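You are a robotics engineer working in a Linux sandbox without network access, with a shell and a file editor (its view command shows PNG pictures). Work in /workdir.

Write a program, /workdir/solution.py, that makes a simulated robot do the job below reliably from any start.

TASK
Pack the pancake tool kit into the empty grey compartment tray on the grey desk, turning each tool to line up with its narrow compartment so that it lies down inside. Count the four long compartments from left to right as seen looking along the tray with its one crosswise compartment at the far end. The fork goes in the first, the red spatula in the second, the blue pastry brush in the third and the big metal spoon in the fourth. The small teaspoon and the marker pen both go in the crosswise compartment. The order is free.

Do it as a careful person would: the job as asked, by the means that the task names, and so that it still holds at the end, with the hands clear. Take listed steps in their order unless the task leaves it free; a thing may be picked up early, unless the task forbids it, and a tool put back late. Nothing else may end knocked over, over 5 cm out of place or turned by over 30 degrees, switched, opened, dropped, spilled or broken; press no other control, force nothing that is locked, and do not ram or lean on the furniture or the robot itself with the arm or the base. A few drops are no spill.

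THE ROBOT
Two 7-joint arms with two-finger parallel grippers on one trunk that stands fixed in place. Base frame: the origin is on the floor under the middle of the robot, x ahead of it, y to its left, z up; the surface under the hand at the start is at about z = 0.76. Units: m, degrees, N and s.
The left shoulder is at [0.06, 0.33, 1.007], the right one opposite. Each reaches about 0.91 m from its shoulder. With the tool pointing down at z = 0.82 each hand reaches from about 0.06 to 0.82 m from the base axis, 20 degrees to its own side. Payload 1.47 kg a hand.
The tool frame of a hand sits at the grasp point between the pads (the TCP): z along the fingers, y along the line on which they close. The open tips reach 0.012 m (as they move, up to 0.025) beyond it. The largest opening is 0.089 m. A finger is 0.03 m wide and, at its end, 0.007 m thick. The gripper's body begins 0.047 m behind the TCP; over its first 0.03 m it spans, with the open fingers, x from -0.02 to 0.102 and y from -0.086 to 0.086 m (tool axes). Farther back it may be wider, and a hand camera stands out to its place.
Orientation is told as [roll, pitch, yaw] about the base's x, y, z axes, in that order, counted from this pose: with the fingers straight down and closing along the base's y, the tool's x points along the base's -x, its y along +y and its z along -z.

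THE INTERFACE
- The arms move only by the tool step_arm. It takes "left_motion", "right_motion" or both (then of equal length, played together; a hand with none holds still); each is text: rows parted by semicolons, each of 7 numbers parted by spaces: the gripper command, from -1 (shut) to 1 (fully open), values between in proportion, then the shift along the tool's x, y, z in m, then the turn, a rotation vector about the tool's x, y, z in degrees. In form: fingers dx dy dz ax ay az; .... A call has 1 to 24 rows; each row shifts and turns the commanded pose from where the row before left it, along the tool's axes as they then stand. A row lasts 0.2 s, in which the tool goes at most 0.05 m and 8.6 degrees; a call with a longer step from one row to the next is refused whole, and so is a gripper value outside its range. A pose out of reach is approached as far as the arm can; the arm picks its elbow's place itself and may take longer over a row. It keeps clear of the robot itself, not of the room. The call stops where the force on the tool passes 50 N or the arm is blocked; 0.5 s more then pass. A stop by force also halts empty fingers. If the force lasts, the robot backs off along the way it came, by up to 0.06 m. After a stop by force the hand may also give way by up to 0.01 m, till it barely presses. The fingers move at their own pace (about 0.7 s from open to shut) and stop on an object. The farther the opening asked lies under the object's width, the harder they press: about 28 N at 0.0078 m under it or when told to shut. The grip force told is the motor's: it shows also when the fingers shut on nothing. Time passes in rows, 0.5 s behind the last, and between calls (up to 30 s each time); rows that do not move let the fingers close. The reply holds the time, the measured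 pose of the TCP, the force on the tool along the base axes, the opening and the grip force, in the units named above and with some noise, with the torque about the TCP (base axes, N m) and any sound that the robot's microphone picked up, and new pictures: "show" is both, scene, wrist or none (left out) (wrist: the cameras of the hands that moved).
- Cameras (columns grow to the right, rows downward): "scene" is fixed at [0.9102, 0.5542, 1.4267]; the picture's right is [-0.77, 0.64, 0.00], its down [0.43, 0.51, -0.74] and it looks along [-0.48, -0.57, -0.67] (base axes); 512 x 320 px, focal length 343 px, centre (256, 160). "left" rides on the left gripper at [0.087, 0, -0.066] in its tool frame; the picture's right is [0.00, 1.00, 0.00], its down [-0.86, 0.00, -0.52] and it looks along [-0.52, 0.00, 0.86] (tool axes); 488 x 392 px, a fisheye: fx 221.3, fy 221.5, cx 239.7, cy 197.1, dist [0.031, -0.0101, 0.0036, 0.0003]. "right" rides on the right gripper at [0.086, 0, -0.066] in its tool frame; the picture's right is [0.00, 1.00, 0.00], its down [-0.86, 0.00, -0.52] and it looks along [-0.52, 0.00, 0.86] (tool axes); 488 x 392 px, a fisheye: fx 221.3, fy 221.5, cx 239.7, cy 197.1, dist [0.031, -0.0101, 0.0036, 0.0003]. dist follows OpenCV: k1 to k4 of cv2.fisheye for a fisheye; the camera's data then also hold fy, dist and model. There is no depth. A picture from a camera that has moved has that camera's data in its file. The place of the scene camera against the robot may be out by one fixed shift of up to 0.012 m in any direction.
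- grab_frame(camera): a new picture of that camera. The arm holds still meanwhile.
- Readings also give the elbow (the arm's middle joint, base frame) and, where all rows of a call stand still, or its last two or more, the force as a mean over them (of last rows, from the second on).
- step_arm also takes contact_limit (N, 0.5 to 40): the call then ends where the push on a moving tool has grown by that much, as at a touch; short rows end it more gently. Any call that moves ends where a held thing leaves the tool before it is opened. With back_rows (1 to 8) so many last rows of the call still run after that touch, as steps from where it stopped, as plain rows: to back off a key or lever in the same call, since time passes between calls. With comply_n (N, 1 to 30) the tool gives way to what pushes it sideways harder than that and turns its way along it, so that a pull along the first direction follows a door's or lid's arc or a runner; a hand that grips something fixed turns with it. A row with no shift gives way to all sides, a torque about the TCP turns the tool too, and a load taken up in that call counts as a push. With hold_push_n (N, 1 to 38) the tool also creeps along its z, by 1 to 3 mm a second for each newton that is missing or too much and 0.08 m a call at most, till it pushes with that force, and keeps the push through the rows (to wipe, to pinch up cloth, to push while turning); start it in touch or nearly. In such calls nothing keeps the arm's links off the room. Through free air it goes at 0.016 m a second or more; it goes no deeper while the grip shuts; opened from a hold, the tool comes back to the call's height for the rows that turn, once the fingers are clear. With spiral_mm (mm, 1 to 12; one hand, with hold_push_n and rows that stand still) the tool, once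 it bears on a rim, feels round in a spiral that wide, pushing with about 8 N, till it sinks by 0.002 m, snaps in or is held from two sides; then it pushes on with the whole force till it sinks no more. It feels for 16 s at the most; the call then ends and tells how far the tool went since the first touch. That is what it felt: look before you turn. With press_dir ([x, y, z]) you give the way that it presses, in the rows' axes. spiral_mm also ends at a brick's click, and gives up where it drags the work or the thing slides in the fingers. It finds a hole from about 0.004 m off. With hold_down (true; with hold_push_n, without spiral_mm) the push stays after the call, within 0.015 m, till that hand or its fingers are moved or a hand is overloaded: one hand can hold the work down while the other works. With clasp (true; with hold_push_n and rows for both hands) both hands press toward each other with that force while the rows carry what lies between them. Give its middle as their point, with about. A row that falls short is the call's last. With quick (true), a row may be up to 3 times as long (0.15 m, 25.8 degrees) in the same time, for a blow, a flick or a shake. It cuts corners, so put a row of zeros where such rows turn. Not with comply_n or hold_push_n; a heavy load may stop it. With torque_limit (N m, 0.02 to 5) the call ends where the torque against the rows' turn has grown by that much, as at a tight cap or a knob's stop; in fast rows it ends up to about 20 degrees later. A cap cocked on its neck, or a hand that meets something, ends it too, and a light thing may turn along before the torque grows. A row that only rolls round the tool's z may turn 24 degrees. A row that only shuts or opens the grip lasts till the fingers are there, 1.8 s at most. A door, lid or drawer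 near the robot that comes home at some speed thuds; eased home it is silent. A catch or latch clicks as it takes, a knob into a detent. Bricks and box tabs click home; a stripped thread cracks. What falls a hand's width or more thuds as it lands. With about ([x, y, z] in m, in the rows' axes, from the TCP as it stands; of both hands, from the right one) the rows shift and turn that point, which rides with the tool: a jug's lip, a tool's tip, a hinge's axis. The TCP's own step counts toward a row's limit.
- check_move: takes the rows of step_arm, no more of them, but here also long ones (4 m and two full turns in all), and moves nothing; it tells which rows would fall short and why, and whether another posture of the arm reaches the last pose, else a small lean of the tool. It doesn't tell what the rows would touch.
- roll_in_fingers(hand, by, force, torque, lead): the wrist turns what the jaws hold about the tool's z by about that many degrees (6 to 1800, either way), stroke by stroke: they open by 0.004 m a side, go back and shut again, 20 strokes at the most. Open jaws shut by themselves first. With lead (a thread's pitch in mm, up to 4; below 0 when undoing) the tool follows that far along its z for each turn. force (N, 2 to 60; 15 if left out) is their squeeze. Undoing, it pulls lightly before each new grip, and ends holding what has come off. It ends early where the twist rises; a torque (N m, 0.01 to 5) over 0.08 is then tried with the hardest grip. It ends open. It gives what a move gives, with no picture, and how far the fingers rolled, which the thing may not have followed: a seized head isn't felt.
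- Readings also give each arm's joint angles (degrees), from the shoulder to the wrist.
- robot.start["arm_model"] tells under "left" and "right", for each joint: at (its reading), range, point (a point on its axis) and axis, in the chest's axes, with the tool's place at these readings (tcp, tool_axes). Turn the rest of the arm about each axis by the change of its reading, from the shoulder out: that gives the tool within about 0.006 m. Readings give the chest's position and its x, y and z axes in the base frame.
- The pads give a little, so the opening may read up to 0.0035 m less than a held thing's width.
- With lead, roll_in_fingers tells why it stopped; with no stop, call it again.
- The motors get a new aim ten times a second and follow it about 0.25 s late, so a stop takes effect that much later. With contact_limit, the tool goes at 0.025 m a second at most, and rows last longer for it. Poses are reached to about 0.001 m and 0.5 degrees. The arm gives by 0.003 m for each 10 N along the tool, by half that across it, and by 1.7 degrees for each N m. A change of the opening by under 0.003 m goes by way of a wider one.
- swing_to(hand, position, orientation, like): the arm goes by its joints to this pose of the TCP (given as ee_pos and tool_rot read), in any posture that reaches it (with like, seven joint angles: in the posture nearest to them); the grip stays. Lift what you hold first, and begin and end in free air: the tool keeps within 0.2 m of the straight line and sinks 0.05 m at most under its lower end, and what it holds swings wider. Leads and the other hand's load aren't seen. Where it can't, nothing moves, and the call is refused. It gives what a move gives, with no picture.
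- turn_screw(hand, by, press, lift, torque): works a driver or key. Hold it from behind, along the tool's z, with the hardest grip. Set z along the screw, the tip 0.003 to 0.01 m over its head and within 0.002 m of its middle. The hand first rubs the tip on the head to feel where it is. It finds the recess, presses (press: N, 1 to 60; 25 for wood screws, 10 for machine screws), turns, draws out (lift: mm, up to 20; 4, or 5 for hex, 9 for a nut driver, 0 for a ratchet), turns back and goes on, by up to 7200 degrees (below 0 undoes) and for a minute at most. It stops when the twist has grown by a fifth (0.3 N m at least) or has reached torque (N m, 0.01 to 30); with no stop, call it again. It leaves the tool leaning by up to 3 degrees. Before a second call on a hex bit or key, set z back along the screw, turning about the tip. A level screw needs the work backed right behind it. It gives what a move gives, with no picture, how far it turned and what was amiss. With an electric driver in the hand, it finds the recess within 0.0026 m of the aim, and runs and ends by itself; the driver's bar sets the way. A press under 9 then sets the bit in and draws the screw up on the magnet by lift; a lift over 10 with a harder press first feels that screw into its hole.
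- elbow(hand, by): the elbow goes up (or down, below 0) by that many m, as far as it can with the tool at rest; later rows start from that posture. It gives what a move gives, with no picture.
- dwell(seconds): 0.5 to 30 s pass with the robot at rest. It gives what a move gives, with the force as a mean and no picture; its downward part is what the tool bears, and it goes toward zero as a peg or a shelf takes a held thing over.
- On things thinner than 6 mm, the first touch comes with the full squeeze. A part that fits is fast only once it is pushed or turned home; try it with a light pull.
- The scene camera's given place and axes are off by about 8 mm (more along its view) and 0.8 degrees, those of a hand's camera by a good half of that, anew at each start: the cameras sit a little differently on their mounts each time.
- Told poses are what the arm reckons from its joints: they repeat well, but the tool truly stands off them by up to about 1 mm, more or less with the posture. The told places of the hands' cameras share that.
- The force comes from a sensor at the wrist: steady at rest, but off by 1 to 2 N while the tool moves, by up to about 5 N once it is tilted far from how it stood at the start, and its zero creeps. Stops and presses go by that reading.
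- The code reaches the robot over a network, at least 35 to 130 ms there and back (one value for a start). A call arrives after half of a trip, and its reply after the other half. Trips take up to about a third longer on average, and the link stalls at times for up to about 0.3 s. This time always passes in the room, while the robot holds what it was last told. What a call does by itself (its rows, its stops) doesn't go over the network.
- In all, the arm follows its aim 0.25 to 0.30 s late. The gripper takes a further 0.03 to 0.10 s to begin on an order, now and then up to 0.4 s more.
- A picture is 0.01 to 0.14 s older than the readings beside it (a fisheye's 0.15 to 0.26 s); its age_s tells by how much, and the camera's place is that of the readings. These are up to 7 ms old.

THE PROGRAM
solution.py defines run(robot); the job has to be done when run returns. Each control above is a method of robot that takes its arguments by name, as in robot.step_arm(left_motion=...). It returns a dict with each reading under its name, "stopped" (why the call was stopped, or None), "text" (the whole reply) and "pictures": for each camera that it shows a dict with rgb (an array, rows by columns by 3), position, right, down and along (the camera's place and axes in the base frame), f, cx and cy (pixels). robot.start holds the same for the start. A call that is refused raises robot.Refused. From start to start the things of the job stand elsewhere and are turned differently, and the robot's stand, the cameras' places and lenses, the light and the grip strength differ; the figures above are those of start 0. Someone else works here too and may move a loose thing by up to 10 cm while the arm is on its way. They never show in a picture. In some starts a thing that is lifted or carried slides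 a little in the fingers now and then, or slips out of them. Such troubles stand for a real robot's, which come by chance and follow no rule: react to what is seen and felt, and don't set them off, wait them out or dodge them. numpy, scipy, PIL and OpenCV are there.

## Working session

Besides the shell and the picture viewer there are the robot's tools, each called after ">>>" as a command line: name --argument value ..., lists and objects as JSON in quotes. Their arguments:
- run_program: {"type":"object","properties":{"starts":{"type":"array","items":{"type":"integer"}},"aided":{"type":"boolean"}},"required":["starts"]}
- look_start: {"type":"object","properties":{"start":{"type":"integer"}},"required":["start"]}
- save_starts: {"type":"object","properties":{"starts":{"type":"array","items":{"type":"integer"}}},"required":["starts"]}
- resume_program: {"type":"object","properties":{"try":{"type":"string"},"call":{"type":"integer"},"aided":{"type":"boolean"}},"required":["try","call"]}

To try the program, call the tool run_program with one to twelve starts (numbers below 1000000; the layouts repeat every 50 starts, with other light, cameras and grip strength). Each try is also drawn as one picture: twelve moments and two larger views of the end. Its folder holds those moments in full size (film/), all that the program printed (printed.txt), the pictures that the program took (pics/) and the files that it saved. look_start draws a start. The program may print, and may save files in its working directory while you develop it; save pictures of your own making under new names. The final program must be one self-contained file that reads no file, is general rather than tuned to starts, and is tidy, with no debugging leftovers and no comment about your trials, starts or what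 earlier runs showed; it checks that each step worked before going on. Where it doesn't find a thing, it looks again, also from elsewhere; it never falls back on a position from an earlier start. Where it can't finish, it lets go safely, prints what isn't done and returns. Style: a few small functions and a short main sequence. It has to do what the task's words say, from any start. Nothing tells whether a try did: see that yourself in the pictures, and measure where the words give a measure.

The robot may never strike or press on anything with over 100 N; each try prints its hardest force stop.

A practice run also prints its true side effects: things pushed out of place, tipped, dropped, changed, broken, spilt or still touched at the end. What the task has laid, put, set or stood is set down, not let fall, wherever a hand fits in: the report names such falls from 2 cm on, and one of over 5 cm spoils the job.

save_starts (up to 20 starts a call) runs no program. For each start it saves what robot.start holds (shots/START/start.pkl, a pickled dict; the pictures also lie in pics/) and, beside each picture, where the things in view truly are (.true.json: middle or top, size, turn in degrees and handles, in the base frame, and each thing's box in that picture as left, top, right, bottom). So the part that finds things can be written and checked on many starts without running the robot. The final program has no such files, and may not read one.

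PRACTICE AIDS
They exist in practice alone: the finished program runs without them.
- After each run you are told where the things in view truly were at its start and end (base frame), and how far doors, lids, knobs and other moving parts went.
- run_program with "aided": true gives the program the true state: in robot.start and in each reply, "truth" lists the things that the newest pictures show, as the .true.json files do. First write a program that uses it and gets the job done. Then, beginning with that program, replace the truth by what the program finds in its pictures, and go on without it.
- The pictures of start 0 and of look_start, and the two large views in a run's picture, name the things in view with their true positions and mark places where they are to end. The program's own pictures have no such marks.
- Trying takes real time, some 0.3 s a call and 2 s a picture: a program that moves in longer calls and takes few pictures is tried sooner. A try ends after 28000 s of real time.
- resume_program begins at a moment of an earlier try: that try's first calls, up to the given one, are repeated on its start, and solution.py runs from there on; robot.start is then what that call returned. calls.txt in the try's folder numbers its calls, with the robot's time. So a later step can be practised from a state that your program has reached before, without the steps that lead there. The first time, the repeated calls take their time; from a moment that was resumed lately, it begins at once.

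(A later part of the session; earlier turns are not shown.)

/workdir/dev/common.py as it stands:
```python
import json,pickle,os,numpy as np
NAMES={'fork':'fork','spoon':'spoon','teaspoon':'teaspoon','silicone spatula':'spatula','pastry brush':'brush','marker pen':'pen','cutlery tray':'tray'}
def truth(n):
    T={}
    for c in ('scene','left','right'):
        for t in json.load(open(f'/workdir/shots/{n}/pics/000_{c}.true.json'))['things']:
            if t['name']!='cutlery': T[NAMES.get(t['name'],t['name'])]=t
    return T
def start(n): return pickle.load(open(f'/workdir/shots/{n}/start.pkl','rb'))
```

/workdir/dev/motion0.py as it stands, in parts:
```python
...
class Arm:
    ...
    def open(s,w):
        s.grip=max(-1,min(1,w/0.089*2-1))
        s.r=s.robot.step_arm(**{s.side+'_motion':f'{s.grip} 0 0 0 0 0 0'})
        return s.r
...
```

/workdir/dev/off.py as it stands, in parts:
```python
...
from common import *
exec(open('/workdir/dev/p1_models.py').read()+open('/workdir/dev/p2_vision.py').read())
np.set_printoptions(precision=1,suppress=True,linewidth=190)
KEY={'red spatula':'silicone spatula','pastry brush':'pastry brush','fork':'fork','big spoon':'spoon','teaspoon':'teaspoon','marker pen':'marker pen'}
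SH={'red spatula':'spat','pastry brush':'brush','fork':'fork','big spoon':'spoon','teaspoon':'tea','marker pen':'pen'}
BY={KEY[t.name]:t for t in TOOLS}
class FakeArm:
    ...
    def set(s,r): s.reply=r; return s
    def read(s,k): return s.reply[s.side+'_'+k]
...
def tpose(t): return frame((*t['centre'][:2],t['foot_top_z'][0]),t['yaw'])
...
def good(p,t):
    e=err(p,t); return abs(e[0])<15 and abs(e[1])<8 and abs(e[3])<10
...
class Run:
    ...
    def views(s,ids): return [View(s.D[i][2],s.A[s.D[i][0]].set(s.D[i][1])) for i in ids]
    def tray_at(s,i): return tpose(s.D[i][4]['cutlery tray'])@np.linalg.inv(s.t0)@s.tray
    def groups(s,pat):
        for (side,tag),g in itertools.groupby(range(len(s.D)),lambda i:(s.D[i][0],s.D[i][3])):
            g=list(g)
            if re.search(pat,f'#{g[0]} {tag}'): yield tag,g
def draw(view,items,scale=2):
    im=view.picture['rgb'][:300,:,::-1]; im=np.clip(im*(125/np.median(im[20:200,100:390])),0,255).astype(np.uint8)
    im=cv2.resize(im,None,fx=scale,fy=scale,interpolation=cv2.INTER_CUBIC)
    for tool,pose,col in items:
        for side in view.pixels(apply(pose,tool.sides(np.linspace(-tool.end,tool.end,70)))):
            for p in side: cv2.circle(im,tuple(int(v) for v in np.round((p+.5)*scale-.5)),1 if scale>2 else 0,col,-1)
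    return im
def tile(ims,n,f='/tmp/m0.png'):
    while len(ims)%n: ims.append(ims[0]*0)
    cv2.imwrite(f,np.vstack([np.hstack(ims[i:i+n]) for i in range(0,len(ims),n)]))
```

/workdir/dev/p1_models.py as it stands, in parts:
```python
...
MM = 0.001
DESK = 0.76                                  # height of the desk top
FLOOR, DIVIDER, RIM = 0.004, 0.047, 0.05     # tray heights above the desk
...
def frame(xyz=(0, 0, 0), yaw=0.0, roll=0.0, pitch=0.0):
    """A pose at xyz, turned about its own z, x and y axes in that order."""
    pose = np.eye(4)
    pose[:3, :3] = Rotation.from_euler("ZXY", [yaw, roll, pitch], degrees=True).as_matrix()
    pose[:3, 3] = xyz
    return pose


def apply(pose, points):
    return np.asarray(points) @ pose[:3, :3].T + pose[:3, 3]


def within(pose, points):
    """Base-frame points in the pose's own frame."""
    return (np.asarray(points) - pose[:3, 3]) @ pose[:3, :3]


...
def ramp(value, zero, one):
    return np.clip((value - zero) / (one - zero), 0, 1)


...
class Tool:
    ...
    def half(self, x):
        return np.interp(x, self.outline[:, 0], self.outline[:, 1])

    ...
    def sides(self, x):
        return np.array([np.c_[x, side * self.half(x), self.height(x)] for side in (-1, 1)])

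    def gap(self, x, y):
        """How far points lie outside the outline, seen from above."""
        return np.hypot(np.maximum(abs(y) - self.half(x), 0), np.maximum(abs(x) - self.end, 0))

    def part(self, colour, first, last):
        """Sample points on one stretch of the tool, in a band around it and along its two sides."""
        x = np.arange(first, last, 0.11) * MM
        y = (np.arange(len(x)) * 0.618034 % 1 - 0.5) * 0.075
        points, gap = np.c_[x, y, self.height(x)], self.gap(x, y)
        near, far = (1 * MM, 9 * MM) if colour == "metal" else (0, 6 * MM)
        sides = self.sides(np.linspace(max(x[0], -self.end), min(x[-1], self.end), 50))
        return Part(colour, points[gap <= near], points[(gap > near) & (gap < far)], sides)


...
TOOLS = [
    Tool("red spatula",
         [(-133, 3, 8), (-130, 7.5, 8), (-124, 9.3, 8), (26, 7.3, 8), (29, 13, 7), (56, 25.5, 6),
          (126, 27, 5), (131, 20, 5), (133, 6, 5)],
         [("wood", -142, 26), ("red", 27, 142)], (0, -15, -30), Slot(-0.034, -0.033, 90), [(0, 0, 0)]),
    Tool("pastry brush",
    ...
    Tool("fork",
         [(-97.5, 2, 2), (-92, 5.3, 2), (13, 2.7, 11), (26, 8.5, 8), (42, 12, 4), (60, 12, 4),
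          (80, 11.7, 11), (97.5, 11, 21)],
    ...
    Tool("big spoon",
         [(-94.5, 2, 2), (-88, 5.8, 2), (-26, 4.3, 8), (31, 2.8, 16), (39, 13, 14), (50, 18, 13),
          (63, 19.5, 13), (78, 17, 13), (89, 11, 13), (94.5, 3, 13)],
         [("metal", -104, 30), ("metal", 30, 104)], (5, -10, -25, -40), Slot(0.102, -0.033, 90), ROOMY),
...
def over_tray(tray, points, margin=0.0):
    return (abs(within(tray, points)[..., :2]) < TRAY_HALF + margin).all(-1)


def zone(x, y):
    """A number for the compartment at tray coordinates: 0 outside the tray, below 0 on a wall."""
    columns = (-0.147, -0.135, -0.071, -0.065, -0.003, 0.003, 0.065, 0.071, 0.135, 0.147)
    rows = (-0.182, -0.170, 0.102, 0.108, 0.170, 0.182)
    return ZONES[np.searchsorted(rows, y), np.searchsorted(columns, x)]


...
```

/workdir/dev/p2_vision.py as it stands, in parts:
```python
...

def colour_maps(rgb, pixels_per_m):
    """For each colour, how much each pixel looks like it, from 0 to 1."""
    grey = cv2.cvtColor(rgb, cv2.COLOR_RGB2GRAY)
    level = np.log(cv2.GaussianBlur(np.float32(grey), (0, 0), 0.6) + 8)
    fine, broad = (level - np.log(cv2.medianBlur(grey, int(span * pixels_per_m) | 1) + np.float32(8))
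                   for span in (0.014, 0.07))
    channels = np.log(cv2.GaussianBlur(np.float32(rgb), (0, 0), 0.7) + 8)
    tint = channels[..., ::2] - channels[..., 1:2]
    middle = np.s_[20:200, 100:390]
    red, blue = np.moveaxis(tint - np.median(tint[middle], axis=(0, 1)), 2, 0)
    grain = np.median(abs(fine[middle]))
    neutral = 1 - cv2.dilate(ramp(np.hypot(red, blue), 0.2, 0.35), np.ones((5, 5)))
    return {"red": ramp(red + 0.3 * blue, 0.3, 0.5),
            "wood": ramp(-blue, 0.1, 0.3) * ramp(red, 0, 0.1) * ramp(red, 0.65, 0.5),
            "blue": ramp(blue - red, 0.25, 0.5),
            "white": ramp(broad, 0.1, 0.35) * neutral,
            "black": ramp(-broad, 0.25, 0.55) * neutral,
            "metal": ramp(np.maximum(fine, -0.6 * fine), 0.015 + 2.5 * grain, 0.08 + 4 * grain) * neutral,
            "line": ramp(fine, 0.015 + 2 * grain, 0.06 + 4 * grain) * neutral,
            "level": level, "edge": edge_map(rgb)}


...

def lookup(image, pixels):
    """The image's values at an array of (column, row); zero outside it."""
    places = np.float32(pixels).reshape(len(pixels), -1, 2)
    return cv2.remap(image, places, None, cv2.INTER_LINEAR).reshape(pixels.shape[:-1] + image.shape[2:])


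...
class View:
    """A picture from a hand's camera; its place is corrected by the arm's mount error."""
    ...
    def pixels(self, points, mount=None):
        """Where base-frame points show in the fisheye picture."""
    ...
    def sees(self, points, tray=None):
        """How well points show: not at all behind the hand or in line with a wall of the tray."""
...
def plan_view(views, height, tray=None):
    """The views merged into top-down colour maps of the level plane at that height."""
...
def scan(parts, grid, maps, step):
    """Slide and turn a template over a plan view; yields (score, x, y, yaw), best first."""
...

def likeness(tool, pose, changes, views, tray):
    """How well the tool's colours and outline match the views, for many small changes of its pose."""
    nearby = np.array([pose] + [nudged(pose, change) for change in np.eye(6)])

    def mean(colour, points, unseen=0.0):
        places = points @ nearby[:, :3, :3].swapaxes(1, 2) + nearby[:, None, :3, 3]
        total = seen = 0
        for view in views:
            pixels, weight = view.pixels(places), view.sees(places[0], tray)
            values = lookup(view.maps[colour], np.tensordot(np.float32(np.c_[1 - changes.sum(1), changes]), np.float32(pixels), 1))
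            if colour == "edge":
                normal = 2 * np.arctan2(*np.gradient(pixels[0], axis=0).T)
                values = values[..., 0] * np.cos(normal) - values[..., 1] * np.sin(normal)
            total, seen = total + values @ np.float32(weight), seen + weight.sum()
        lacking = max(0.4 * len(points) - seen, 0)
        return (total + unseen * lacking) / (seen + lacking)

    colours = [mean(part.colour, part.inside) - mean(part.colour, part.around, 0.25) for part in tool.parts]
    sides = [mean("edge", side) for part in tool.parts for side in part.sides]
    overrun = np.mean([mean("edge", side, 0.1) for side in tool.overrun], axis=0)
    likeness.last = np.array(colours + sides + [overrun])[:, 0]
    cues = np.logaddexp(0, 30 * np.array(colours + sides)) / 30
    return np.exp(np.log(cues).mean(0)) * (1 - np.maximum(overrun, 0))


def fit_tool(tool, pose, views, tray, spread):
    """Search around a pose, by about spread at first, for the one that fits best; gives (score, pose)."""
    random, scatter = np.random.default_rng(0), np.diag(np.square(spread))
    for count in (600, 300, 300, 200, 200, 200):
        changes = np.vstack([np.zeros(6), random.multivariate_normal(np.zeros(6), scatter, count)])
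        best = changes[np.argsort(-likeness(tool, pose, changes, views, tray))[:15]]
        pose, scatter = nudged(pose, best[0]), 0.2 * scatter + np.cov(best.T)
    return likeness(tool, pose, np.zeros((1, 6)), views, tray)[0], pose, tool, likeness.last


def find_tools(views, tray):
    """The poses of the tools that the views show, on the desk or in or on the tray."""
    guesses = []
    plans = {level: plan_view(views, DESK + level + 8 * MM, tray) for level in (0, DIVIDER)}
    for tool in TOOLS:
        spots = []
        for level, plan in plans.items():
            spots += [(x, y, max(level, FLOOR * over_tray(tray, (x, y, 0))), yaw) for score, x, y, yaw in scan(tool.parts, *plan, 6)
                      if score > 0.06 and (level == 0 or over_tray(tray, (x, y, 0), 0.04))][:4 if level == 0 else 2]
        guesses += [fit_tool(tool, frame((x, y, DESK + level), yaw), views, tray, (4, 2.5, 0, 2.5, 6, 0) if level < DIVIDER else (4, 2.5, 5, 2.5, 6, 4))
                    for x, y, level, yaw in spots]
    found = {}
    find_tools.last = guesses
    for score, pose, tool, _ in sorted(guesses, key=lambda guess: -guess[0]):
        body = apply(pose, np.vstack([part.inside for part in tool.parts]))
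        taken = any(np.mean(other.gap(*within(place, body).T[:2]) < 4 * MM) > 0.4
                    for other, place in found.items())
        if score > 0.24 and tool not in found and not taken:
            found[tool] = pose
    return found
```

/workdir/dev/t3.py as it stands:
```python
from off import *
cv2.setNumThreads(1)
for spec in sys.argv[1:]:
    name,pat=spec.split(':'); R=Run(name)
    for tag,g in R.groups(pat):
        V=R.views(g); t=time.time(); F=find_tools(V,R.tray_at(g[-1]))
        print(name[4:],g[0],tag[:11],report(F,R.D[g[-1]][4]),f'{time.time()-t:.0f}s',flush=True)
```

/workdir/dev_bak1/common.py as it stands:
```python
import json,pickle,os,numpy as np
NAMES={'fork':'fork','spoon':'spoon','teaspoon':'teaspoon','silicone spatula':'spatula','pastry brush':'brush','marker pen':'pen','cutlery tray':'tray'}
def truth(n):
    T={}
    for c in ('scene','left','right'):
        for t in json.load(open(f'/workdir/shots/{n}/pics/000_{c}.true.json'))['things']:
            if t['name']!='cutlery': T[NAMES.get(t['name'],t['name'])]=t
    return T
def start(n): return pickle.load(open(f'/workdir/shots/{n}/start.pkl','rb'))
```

```bash
cd /workdir; cat > dev/t4.py <<'E'
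from off import *
ims=[]; np.set_printoptions(precision=2)
for spec in sys.argv[1:]:
    name,pat=spec.split(':'); R=Run(name)
    for tag,g in R.groups(pat):
        V=R.views(g); tray=R.tray_at(g[-1]); F=find_tools(V,tray); T=R.D[g[-1]][4]
        for s,p,tool,c in find_tools.last:
            if F.get(tool) is p and not good(p,T[KEY[tool.name]]):
                w=[v.sees(apply(p,tool.edge),tray).mean() for v in V]; v=V[np.argmax(w)]
                print(name,g[0],SH[tool.name],round(s,2),c,np.array(w))
                im=draw(v,[(tool,p,(255,0,255))],3); c=v.pixels(p[:3,3])*3
                ims.append(cv2.getRectSubPix(im,(400,500),tuple(map(float,c))))
tile(ims,5)
E
OMP_NUM_THREADS=1 python dev/t4.py '006_start0:#(28|42|43) ' '006_start7:#(29|41|54) ' '006_start3:#(29|35|47|58) ' '006_start25:#56 '
```

```text
006_start0 28 tea 0.25 [0.3  0.22 0.28 0.79 0.4  0.07 0.09] [0.77]
006_start0 42 spoon 0.24 [0.27 0.23 0.38 0.52 0.07 0.29 0.03] [0.95]
006_start0 42 tea 0.25 [0.26 0.15 0.43 0.49 0.09 0.41 0.06] [0.83]
006_start0 43 tea 0.32 [0.38 0.25 0.31 0.28 0.44 0.34 0.04] [0.55 0.08]
006_start7 29 spoon 0.27 [0.46 0.15 0.53 0.46 0.37 0.12 0.1 ] [0.51 0.32]
006_start7 29 pen 0.33 [0.17 0.61 0.31 0.22 0.56 0.46 0.06] [0.42 0.29]
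006_start7 41 fork 0.37 [ 0.32  0.34  0.48  0.24  0.42  0.51 -0.  ] [0.25 0.2 ]
006_start7 41 pen 0.38 [0.21 0.44 0.27 0.34 0.62 0.57 0.  ] [0.18 0.36]
006_start7 54 spat 0.45 [0.43 0.45 0.54 0.74 0.44 0.47 0.1 ] [0.29]
006_start7 54 fork 0.34 [0.4  0.35 0.32 0.41 0.34 0.44 0.09] [0.86]
006_start7 54 tea 0.35 [0.21 0.24 0.45 0.59 0.36 0.42 0.01] [0.95]
006_start3 29 spat 0.39 [0.43 0.34 0.7  0.75 0.23 0.37 0.1 ] [0.14 0.41]
006_start3 29 tea 0.32 [0.28 0.18 0.35 0.69 0.41 0.45 0.12] [0.11 0.56]
006_start3 29 pen 0.25 [ 0.16  0.27  0.25  0.17  0.38  0.34 -0.04] [0.57 0.39]
006_start3 35 pen 0.39 [0.27 0.53 0.42 0.54 0.82 0.41 0.17] [0.47]
006_start3 47 fork 0.3 [ 0.19  0.21  0.31  0.77  0.22  0.34 -0.11] [0.83]
006_start3 58 fork 0.27 [0.49 0.32 0.   0.7  0.32 0.55 0.04] [0.01 0.61]
006_start25 56 tea 0.32 [0.17 0.29 0.61 0.34 0.4  0.28 0.01] [0.97]
```

View /tmp/m0.png

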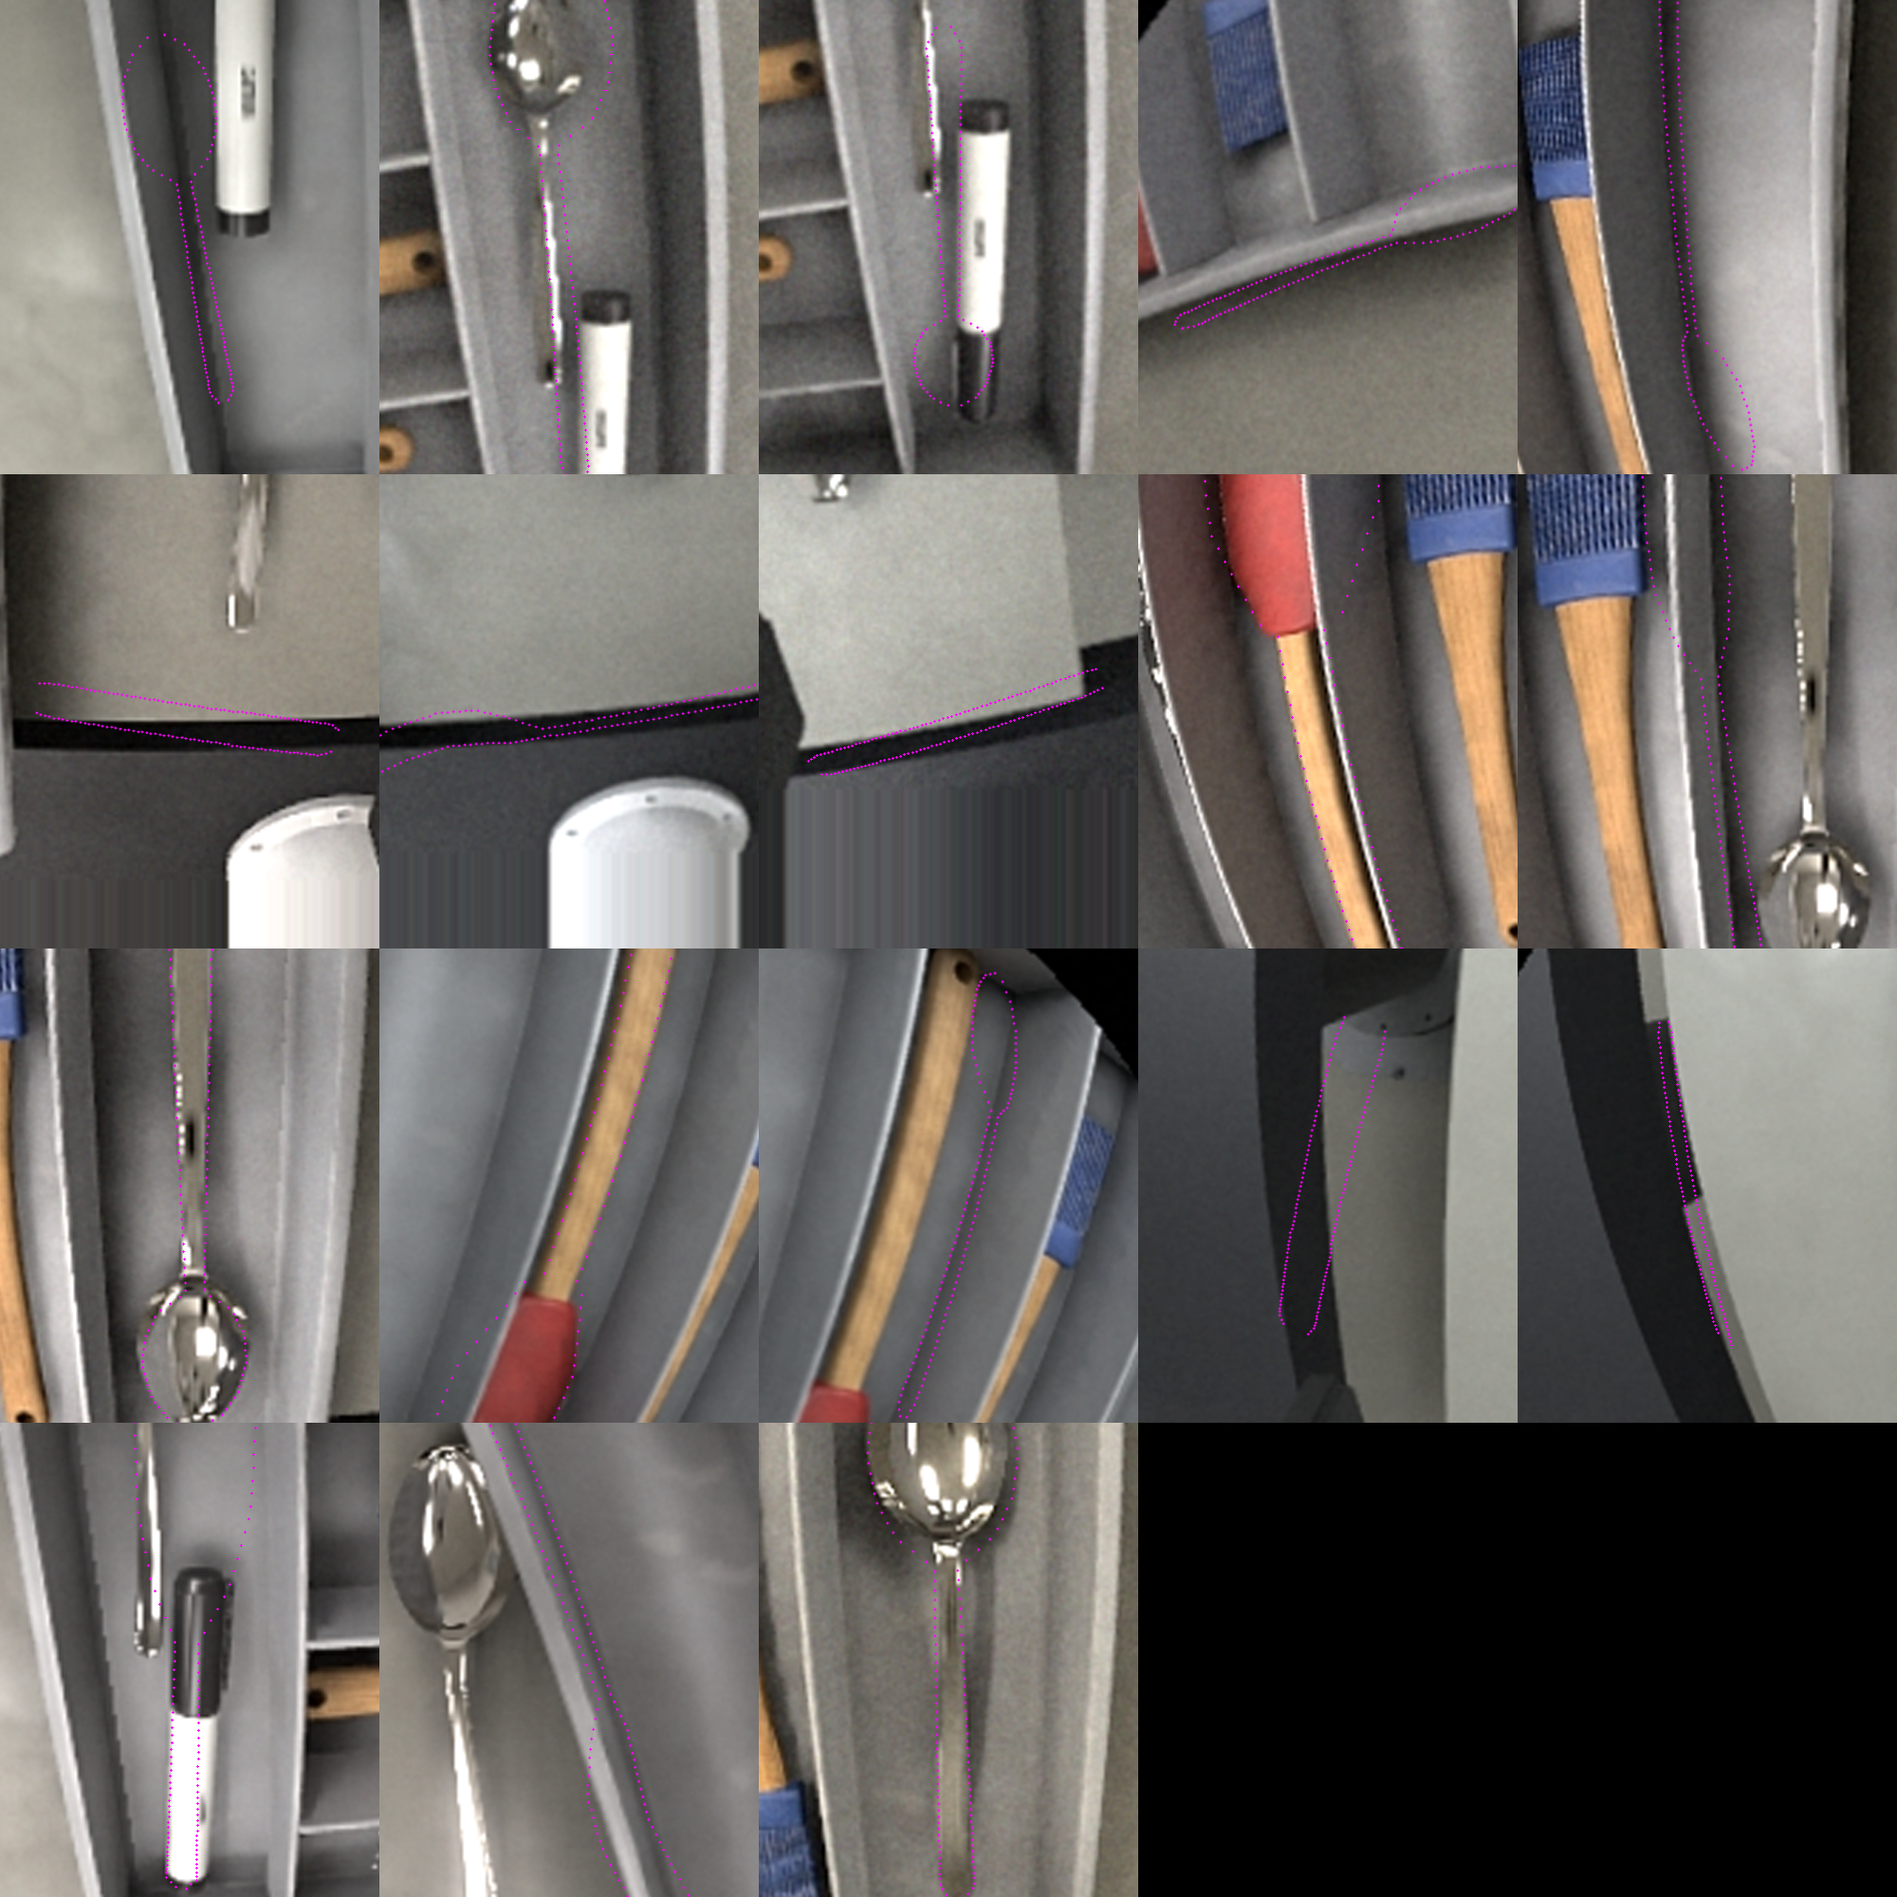

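```bash
cd /workdir; cat > dev/e0.py <<'E'
from off import *
ims=[]
for run,ids in (('006_start0',(29,42,1)),('006_start3',(29,41,3)),('006_start7',(48,54,0)),('006_start25',(35,56,0))):
    D=pickle.load(open(f'runs/{run}/log.pkl','rb'))
    for i in ids:
        rgb=D[i][2]['rgb']; grey=np.float32(cv2.cvtColor(rgb,cv2.COLOR_RGB2GRAY)); ppm=221/(D[i][2]['position'][2]-DESK)
        level=np.log(cv2.GaussianBlur(grey,(0,0),.7)+.5*np.median(grey[20:200,100:390]))
        gy,gx=np.gradient(level-cv2.GaussianBlur(level,(0,0),3)); z=(gx+1j*gy)**2; sg=.002*ppm
        e=ndimage.gaussian_filter(abs(z),sg); c=abs(ndimage.gaussian_filter(z,sg)); sp=np.sqrt(np.maximum(e-1.05*c,0)); n=np.median(sp[20:200,100:390]); print(run,i,n)
        m=ramp(sp,.004+1.7*n,.02+3*n)
        v=View(D[i][2],FakeArm(D[i][0]).set(D[i][1]))
        im=np.dstack([grey*.5,m*255,v.maps['metal']*255]).astype(np.uint8)
        ims.append(im[:260])
cv2.imwrite('/tmp/m0.png',cv2.resize(np.vstack([np.hstack(ims[i:i+3]) for i in range(0,12,3)]),None,fx=1.3,fy=1.3))
E
python dev/e0.py
```

```text
006_start0 29 0.00781865
006_start0 42 0.008422861
006_start0 1 0.007454968
006_start3 29 0.003145421
006_start3 41 0.0034687344
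006_start3 3 0.0022655213
006_start7 48 0.0037005232
006_start7 54 0.004951411
006_start7 0 0.003987736
006_start25 35 0.006675636
006_start25 56 0.0073575554
006_start25 0 0.0059351316
```

View /tmp/m0.png

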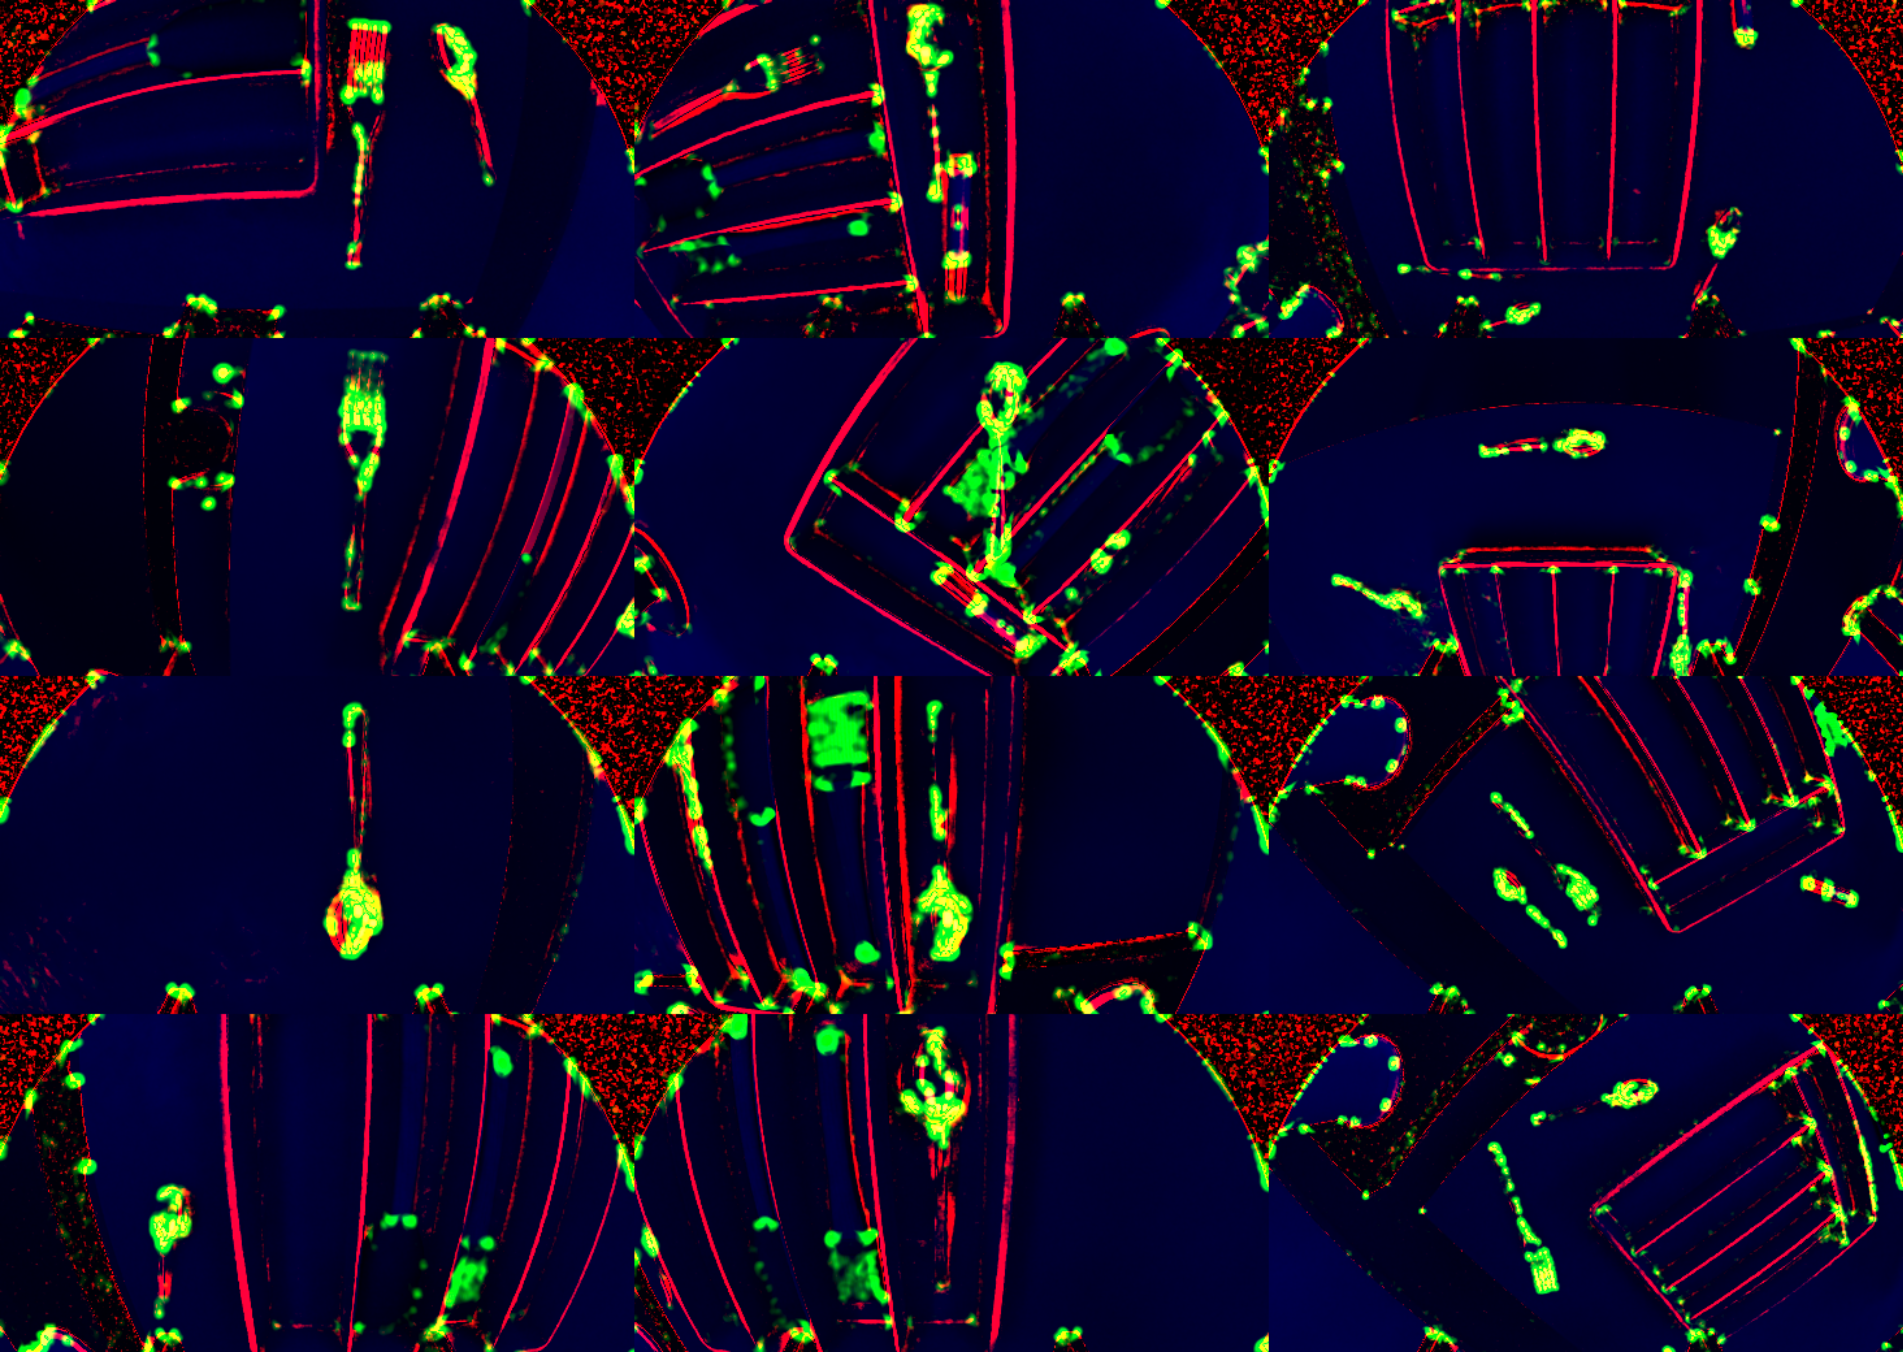

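```bash
cd /workdir; python - <<'E'
s=open('dev/p2_vision.py').read()
a=s.index('def colour_maps('); b=s.index('def lookup(')
s=s[:a]+'''def blur(image, sigma):
    return cv2.GaussianBlur(np.float32(image), (0, 0), sigma)


def typical(image):
    """The median over the middle of a picture."""
    return np.median(image[20:260, 100:390], axis=(0, 1))


def texture_maps(rgb, pixels_per_m):
    """Sharp edges, as vectors about 1 long at twice their normal's angle, and spots where they criss-cross."""
    level = np.log(blur(rgb, 0.7) + 0.4 * typical(rgb))
    down, right = np.gradient(level - blur(level, 3), axis=(0, 1))
    edges = np.dstack([(right ** 2 - down ** 2).mean(2), 2 * (right * down).mean(2)])
    strength = np.linalg.norm(edges, axis=2)
    spot = 2 * MM * pixels_per_m
    jumble = np.sqrt(np.maximum(blur(strength, spot) - 1.05 * np.linalg.norm(blur(edges, spot), axis=2), 0))
    grain = typical(jumble)
    edges /= (0.5 * strength + blur(strength, 1.5) + 4 * typical(strength))[..., None]
    return np.float32(edges), ramp(jumble, 0.003 + 1.6 * grain, 0.02 + 3 * grain)


def colour_maps(rgb, pixels_per_m):
    """For each colour, how much each pixel looks like it, from 0 to 1."""
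    grey = cv2.cvtColor(rgb, cv2.COLOR_RGB2GRAY)
    level = np.log(blur(grey, 0.6) + 8)
    fine, broad = (level - np.log(cv2.medianBlur(grey, int(span * pixels_per_m) | 1) + np.float32(8))
                   for span in (0.014, 0.07))
    channels = np.log(blur(rgb, 0.7) + 8)
    tint = channels[..., ::2] - channels[..., 1:2]
    red, blue = np.moveaxis(tint - typical(tint), 2, 0)
    grain = typical(abs(fine))
    neutral = 1 - cv2.dilate(ramp(np.hypot(red, blue), 0.2, 0.35), np.ones((5, 5)))
    edges, sparkle = texture_maps(rgb, pixels_per_m)
    metal = ramp(np.maximum(fine, -0.6 * fine), 0.015 + 2.5 * grain, 0.08 + 4 * grain) * neutral
    sparkle = sparkle * cv2.erode(neutral, np.ones((3, 3)))
    return {"red": ramp(red + 0.3 * blue, 0.3, 0.5),
            "wood": ramp(-blue, 0.1, 0.3) * ramp(red, 0, 0.1) * ramp(red, 0.65, 0.5),
            "blue": ramp(blue - red, 0.25, 0.5),
            "white": ramp(broad, 0.1, 0.35) * neutral,
            "black": ramp(-broad, 0.25, 0.55) * neutral,
            "metal": metal,
            "shine": (sparkle + metal * ramp(blur(sparkle, 8 * MM * pixels_per_m), 0.02, 0.15)) / 2,
            "line": ramp(fine, 0.015 + 2 * grain, 0.06 + 4 * grain) * neutral,
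            "level": level, "edge": edges}


'''+s[b:]
a=s.index('def find_tools(')
s=s[:a]+'''def plausible(tool, pose, views, tray):
    """Whether a tool at this pose is in plain view, and neither cuts through a wall nor floats."""
    points = apply(pose, tool.edge * (0.97, 0.5, 1))
    x, y, z = within(tray, points).T
    zones = zone(x, y)
    low = set(zones[z < DIVIDER - 0.012]) - {-1}
    return (sum(view.sees(points, tray).mean() for view in views) > 0.7
            and (len(low) == 1 or not low and min(zones) < 0) and np.mean(zones < 0) < 0.4)


def find_tools(views, tray):
    """The poses of the tools that the views show, on the desk or in or on the tray."""
    guesses = []
    plans = {level: plan_view(views, DESK + level + 8 * MM, tray) for level in (0, DIVIDER)}
    for tool in TOOLS:
        spots = []
        for level, plan in plans.items():
            spots += [(x, y, max(level, FLOOR * over_tray(tray, (x, y, 0))), yaw) for score, x, y, yaw in scan(tool.parts, *plan, 6)
                      if score > 0.06 and (level == 0 or over_tray(tray, (x, y, 0), 0.04))][:4 if level == 0 else 2]
        guesses += [fit_tool(tool, frame((x, y, DESK + level), yaw), views, tray, (4, 2.5, 0, 2.5, 6, 0) if level < DIVIDER else (4, 2.5, 5, 2.5, 6, 4))
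                    for x, y, level, yaw in spots]
    found = {}
    guesses = [guess for guess in guesses if plausible(guess[2], guess[1], views, tray)]
    find_tools.last = []
    for guess in sorted(guesses, key=lambda guess: -guess[0]):
        score, pose, tool, _ = guess
        body = apply(pose, np.vstack([part.inside for part in tool.parts]))
        taken = any(np.mean(other.gap(*within(place, body).T[:2]) < 4 * MM) > 0.4
                    for other, place in found.items())
        if not taken or not any(np.mean(other.gap(*within(place, body).T[:2]) < 4 * MM) > 0.4 for other, place in found.items() if other.parts[0].colour != "metal"):
            find_tools.last.append(guess)
        if score > (0.24 if tool.parts[0].colour == "metal" else 0.42) and tool not in found and not taken:
            found[tool] = pose
    return found

'''
open('dev/p2_vision.py','w').write(s)
s=open('dev/p1_models.py').read()
import re
s=re.sub(r'\), \("metal", ',r'), ("shine", ',s)
s=s.replace('(1 * MM, 9 * MM) if colour == "metal"','(1 * MM, 9 * MM) if colour in ("metal", "shine")')
s=s.replace('(-88, 5.8, 2), (-26, 4.3, 8), (31, 2.8, 16), (39, 13, 14)','(-88, 6.4, 2), (-26, 4.4, 8), (32, 2.6, 16), (35, 9, 15), (40, 13.8, 14)').replace('(94.5, 3, 13)','(94.5, 5, 13)')
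s=s.replace('(-92, 5.3, 2), (13, 2.7, 11), (26, 8.5, 8), (42, 12, 4)','(-92, 5.8, 2), (13, 2.7, 11), (26, 8, 8), (42, 12.4, 4)')
open('dev/p1_models.py','w').write(s)
E
export OMP_NUM_THREADS=1; P='survey|close (fo|te|sp)|check (fo|te|sp|ma)'; python dev/t3.py "006_start0:$P" "006_start7:$P" > /tmp/a.txt & python dev/t3.py "006_start3:$P" "006_start25:$P" >/tmp/b.txt; wait; cat /tmp/a.txt /tmp/b.txt
```

```text
start0 0 survey  fork 37/20 -2 2 0 0 | spoon 0/27 - | tea 32/28 -2 -1 0 -3 | pen 61/17 4 0 -1 0 | 14s
start0 4 survey  spat 75/0 -1 0 0 0 | brush 68/10 -3 0 0 0 | pen 73/25 2 -1 0 0 | 16s
start0 28 check marke  pen 45/24 3 0 0 -5 | 7s
start0 29 close fork  spat 59/0 -2 -1 0 0 | fork 44/27 0 1 0 0 | spoon 0/26 - | tea 39/26 0 -1 0 -2 | 7s
start0 35 check fork  spat 58/0 2 0 0 0 | fork 30/0 1 3 0 1 | tea 0/25 - | 6s
start0 36 close teasp  tea 34/10 -1 1 0 -1 | 6s
start0 42 check teasp  spoon 0/26 325 276 4 91 BAD | tea 24/0 - | pen 67/17 3 1 0 0 | 6s
start0 43 close spoon  fork 0/25 - | spoon 34/8 1 -1 0 -1 | tea 0/23 - | 6s
start0 49 check spoon  brush 67/0 1 -2 0 0 | fork 0/30 - | spoon 34/13 0 3 6 0 | tea 0/27 - | 6s
start7 0 survey  fork 34/32 -1 1 0 0 | spoon 37/24 2 0 0 1 | tea 34/30 5 4 0 5 | pen 67/22 2 -1 0 0 | 15s
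start7 4 survey  spat 78/0 -1 0 0 0 | brush 69/9 -2 1 0 -1 | pen 74/13 1 3 0 -1 | 22s
start7 28 check marke  pen 60/0 1 0 0 0 | 6s
start7 29 close fork  fork 43/31 0 0 0 1 | spoon 0/31 - | tea 45/27 2 3 0 3 | pen 0/32 - | 8s
start7 34 close fork  fork 44/32 0 0 0 1 | spoon 0/28 - | tea 47/25 1 3 0 4 | pen 0/34 - | 7s
start7 40 check fork  spat 59/0 -1 -2 0 -1 | fork 51/16 -1 1 0 1 | spoon 0/35 - | tea 0/29 - | 5s
start7 41 close teasp  fork 0/24 - | spoon 0/23 - | tea 33/0 -1 -1 0 1 | 7s
start7 47 check teasp  spoon 0/22 - | tea 33/0 0 1 0 -2 | 6s
start7 48 close spoon  fork 0/28 - | spoon 39/11 2 1 0 -1 | tea 0/24 - | 3s
start7 54 check spoon  brush 69/0 -1 2 0 0 | fork 0/29 - | spoon 34/0 2 0 0 0 | tea 0/26 - | 4s
start3 0 survey  fork 44/30 1 1 0 -1 | spoon 38/30 1 -1 0 0 | tea 39/30 1 0 0 1 | pen 0/26 - | 13s
start3 4 survey  spat 76/0 -1 0 0 0 | brush 73/2 -1 -1 0 0 | fork 43/30 1 1 0 1 | spoon 40/30 0 4 0 4 | tea 0/33 - | pen 70/0 2 4 0 0 | 16s
start3 28 check marke  pen 70/12 0 0 3 0 | 5s
start3 29 close fork  fork 32/21 1 0 0 -1 | spoon 0/22 - | tea 0/24 - | pen 0/24 - | 7s
start3 35 check fork  spat 63/0 2 1 0 0 | fork 38/0 1 1 0 1 | spoon 0/25 - | tea 0/36 - | 5s
start3 36 close teasp  fork 0/26 - | spoon 0/25 - | tea 38/11 0 -1 0 0 | 6s
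start3 41 close teasp  spat 67/0 -1 -3 0 0 | brush 63/12 0 1 0 0 | fork 24/27 -22 -5 0 5 BAD | spoon 0/26 - | tea 48/25 0 -4 3 0 | pen 63/9 0 7 4 0 | 8s
start3 47 check teasp  fork 0/28 170 -144 45 -89 BAD | spoon 0/25 - | tea 46/0 -1 -3 3 0 | pen 65/24 -1 2 3 0 | 5s
start3 48 close spoon  fork 0/28 - | spoon 40/10 1 1 0 1 | tea 0/26 - | pen 0/24 - | 5s
start3 53 close spoon  fork 0/23 - | spoon 38/0 2 1 0 0 | tea 0/23 - | 7s
start3 58 close spoon  brush 43/0 3 2 0 1 | fork 0/39 - | spoon 53/11 2 -2 0 1 | tea 0/30 - | pen 0/28 - | 5s
start25 0 survey  fork 34/26 -1 -1 0 -1 | spoon 33/23 -1 0 0 -1 | tea 38/22 -1 0 0 0 | pen 0/26 - | 16s
start25 4 survey  spat 77/0 -1 0 0 -1 | brush 68/9 -1 -2 0 1 | pen 64/38 1 3 0 0 | 20s
start25 28 check marke  pen 55/0 2 1 2 0 | 6s
start25 29 close fork  fork 40/18 3 0 0 0 | spoon 0/26 - | pen 0/24 - | 6s
start25 35 check fork  spat 61/0 2 0 0 1 | 5s
start25 36 close teasp  fork 0/23 - | spoon 0/24 - | tea 37/13 1 -2 0 0 | pen 0/26 - | 8s
start25 39 close teasp  spoon 0/23 - | tea 34/12 0 0 0 -1 | pen 0/25 - | 7s
start25 42 close teasp  fork 0/24 - | spoon 0/24 - | tea 37/11 0 -1 0 -1 | pen 0/25 - | 5s
start25 45 close spoon  fork 0/33 - | spoon 40/4 -2 3 0 0 | tea 0/26 - | 4s
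start25 50 close spoon  fork 0/29 - | spoon 41/11 -1 1 6 -3 | tea 0/27 - | 4s
start25 56 check spoon  brush 72/0 2 -1 0 0 | fork 0/27 - | spoon 33/0 1 2 6 0 | tea 0/29 - | pen 0/23 - | 5s
```

```bash
cd /workdir; cat > dev/t5.py <<'E'
# identity margins: all three metal templates on each true metal tool
import off
from off import *
cv2.setNumThreads(1)
cases=[]
for name in ('006_start0','006_start3','006_start7','006_start25'):
    R=Run(name)
    for tag,g in R.groups('(close|check) (fo|te|sp)'):
        k=tag[6:]; T=R.D[g[-1]][4]; cases.append((name,g[0],BY[k],tpose(T[k]),R.views(g),R.tray_at(g[0])))
def test(label):
    out=[]
    for name,i,tool,p,V,tray in cases:
        sc={}
        for o in TOOLS[2:5]:
            sc[o]=max(fit_tool(o,p@frame((dx,0,0)),V,tray,(4,2.5,0,2.5,6,0))[0] for dx in ([0] if o is tool else [tool.end-o.end-.004,tool.end-o.end-.014,tool.end-o.end+.008]))
        out.append((sc[tool],max(v for o,v in sc.items() if o is not tool)))
    out=np.array(out); r=np.sort(out[:,1]/out[:,0]); print(label,'true min/mean %.2f %.2f'%(out[:,0].min(),out[:,0].mean()),'ratio mean %.2f'%r.mean(),(r[-5:]*100).round(),flush=True)
test('base')
for t in TOOLS:
    new=[]
    for j,p in enumerate(t.parts):
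        x=np.linspace(p.sides[0,0,0],p.sides[0,-1,0],600); arc=np.r_[0,np.cumsum(np.hypot(np.diff(x),float(sys.argv[1])*np.diff(t.half(x))))]
        new.append(p._replace(sides=t.sides(np.interp(np.linspace(0,arc[-1],50),arc,x))))
    t.parts=new
test('arc')
src=open('dev/p2_vision.py').read(); src=src[src.index('def likeness('):src.index('def fit_tool(')]
exec(src.replace('''values = values[..., 0] * np.cos(normal) - values[..., 1] * np.sin(normal)''','''values = values[..., 0] * np.cos(normal) - values[..., 1] * np.sin(normal) - .6*abs(values[..., 0] * np.sin(normal) + values[..., 1] * np.cos(normal))'''),off.__dict__)
test('sharp')
E
export OMP_NUM_THREADS=1; python dev/t5.py 1 & python dev/t5.py 3 | sed 's/^/x3 /'; wait
```

```text
base true min/mean 0.00 0.36 ratio mean 0.76 [ 93.  94. 100. 103. 106.]
arc true min/mean 0.00 0.36 ratio mean 0.76 [ 86.  93. 103. 104. 112.]
sharp true min/mean 0.00 0.28 ratio mean 0.72 [ 90.  91. 100. 103. 104.]
x3 base true min/mean 0.00 0.36 ratio mean 0.76 [ 93.  94. 100. 103. 106.]
x3 arc true min/mean 0.00 0.36 ratio mean 0.74 [ 87.  88.  89.  93. 108.]
x3 sharp true min/mean 0.00 0.27 ratio mean 0.68 [ 80.  82.  90.  98. 108.]
```

```bash
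cd /workdir; python - <<'E'
s=open('dev/t5.py').read()
s=s.replace("        out.append(","        if label=='sharp' and max(v for o,v in sc.items() if o is not tool)>.72*sc[tool]: print(name,i,len(V),tool.name,{SH[o.name]:round(v,2) for o,v in sc.items()})\n        out.append(").replace("test('base')","").replace("test('arc')","")
open('/tmp/t5.py','w').write(s)
E
OMP_NUM_THREADS=1 PYTHONPATH=dev python /tmp/t5.py 3 | sed 's/np.float64//g'
```

```text
Traceback (most recent call last):
  File "/tmp/t5.py", line 2, in <module>
    import off
  File "/workdir/dev/off.py", line 3, in <module>
    exec(open('/workdir/dev/p1_models.py').read()+open('/workdir/dev/p2_vision.py').read())
    ~~~~^^^^^^^^^^^^^^^^^^^^^^^^^^^^^^^^^^^^^^^^^^^^^^^^^^^^^^^^^^^^^^^^^^^^^^^^^^^^^^^^^^^
  File "<string>", line 10, in <module>
ModuleNotFoundError: No module named 'cv2'
```

```bash
cd /workdir; cp /tmp/t5.py dev/t5b.py; OMP_NUM_THREADS=1 python dev/t5b.py 3 | sed 's/np.float64//g'
```

```text
006_start0 42 1 teaspoon {'fork': (0.14), 'spoon': (0.14), 'tea': (0.16)}
006_start0 49 1 big spoon {'fork': (0.22), 'spoon': (0.26), 'tea': (0.18)}
006_start3 35 1 fork {'fork': (0.33), 'spoon': (0.17), 'tea': (0.26)}
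006_start3 36 2 teaspoon {'fork': (0.2), 'spoon': (0.17), 'tea': (0.25)}
006_start3 53 2 big spoon {'fork': (0.22), 'spoon': (0.28), 'tea': (0.16)}
006_start7 41 2 teaspoon {'fork': (0.17), 'spoon': (0.14), 'tea': (0.23)}
006_start7 54 1 big spoon {'fork': (0.18), 'spoon': (0.23), 'tea': (0.17)}
006_start25 35 1 fork {'fork': (0.0), 'spoon': (0.0), 'tea': (0.0)}
006_start25 45 2 big spoon {'fork': (0.21), 'spoon': (0.27), 'tea': (0.17)}
006_start25 56 1 big spoon {'fork': (0.18), 'spoon': (0.19), 'tea': (0.18)}
sharp true min/mean 0.00 0.27 ratio mean 0.68 [ 80.  82.  90.  98. 108.]
```

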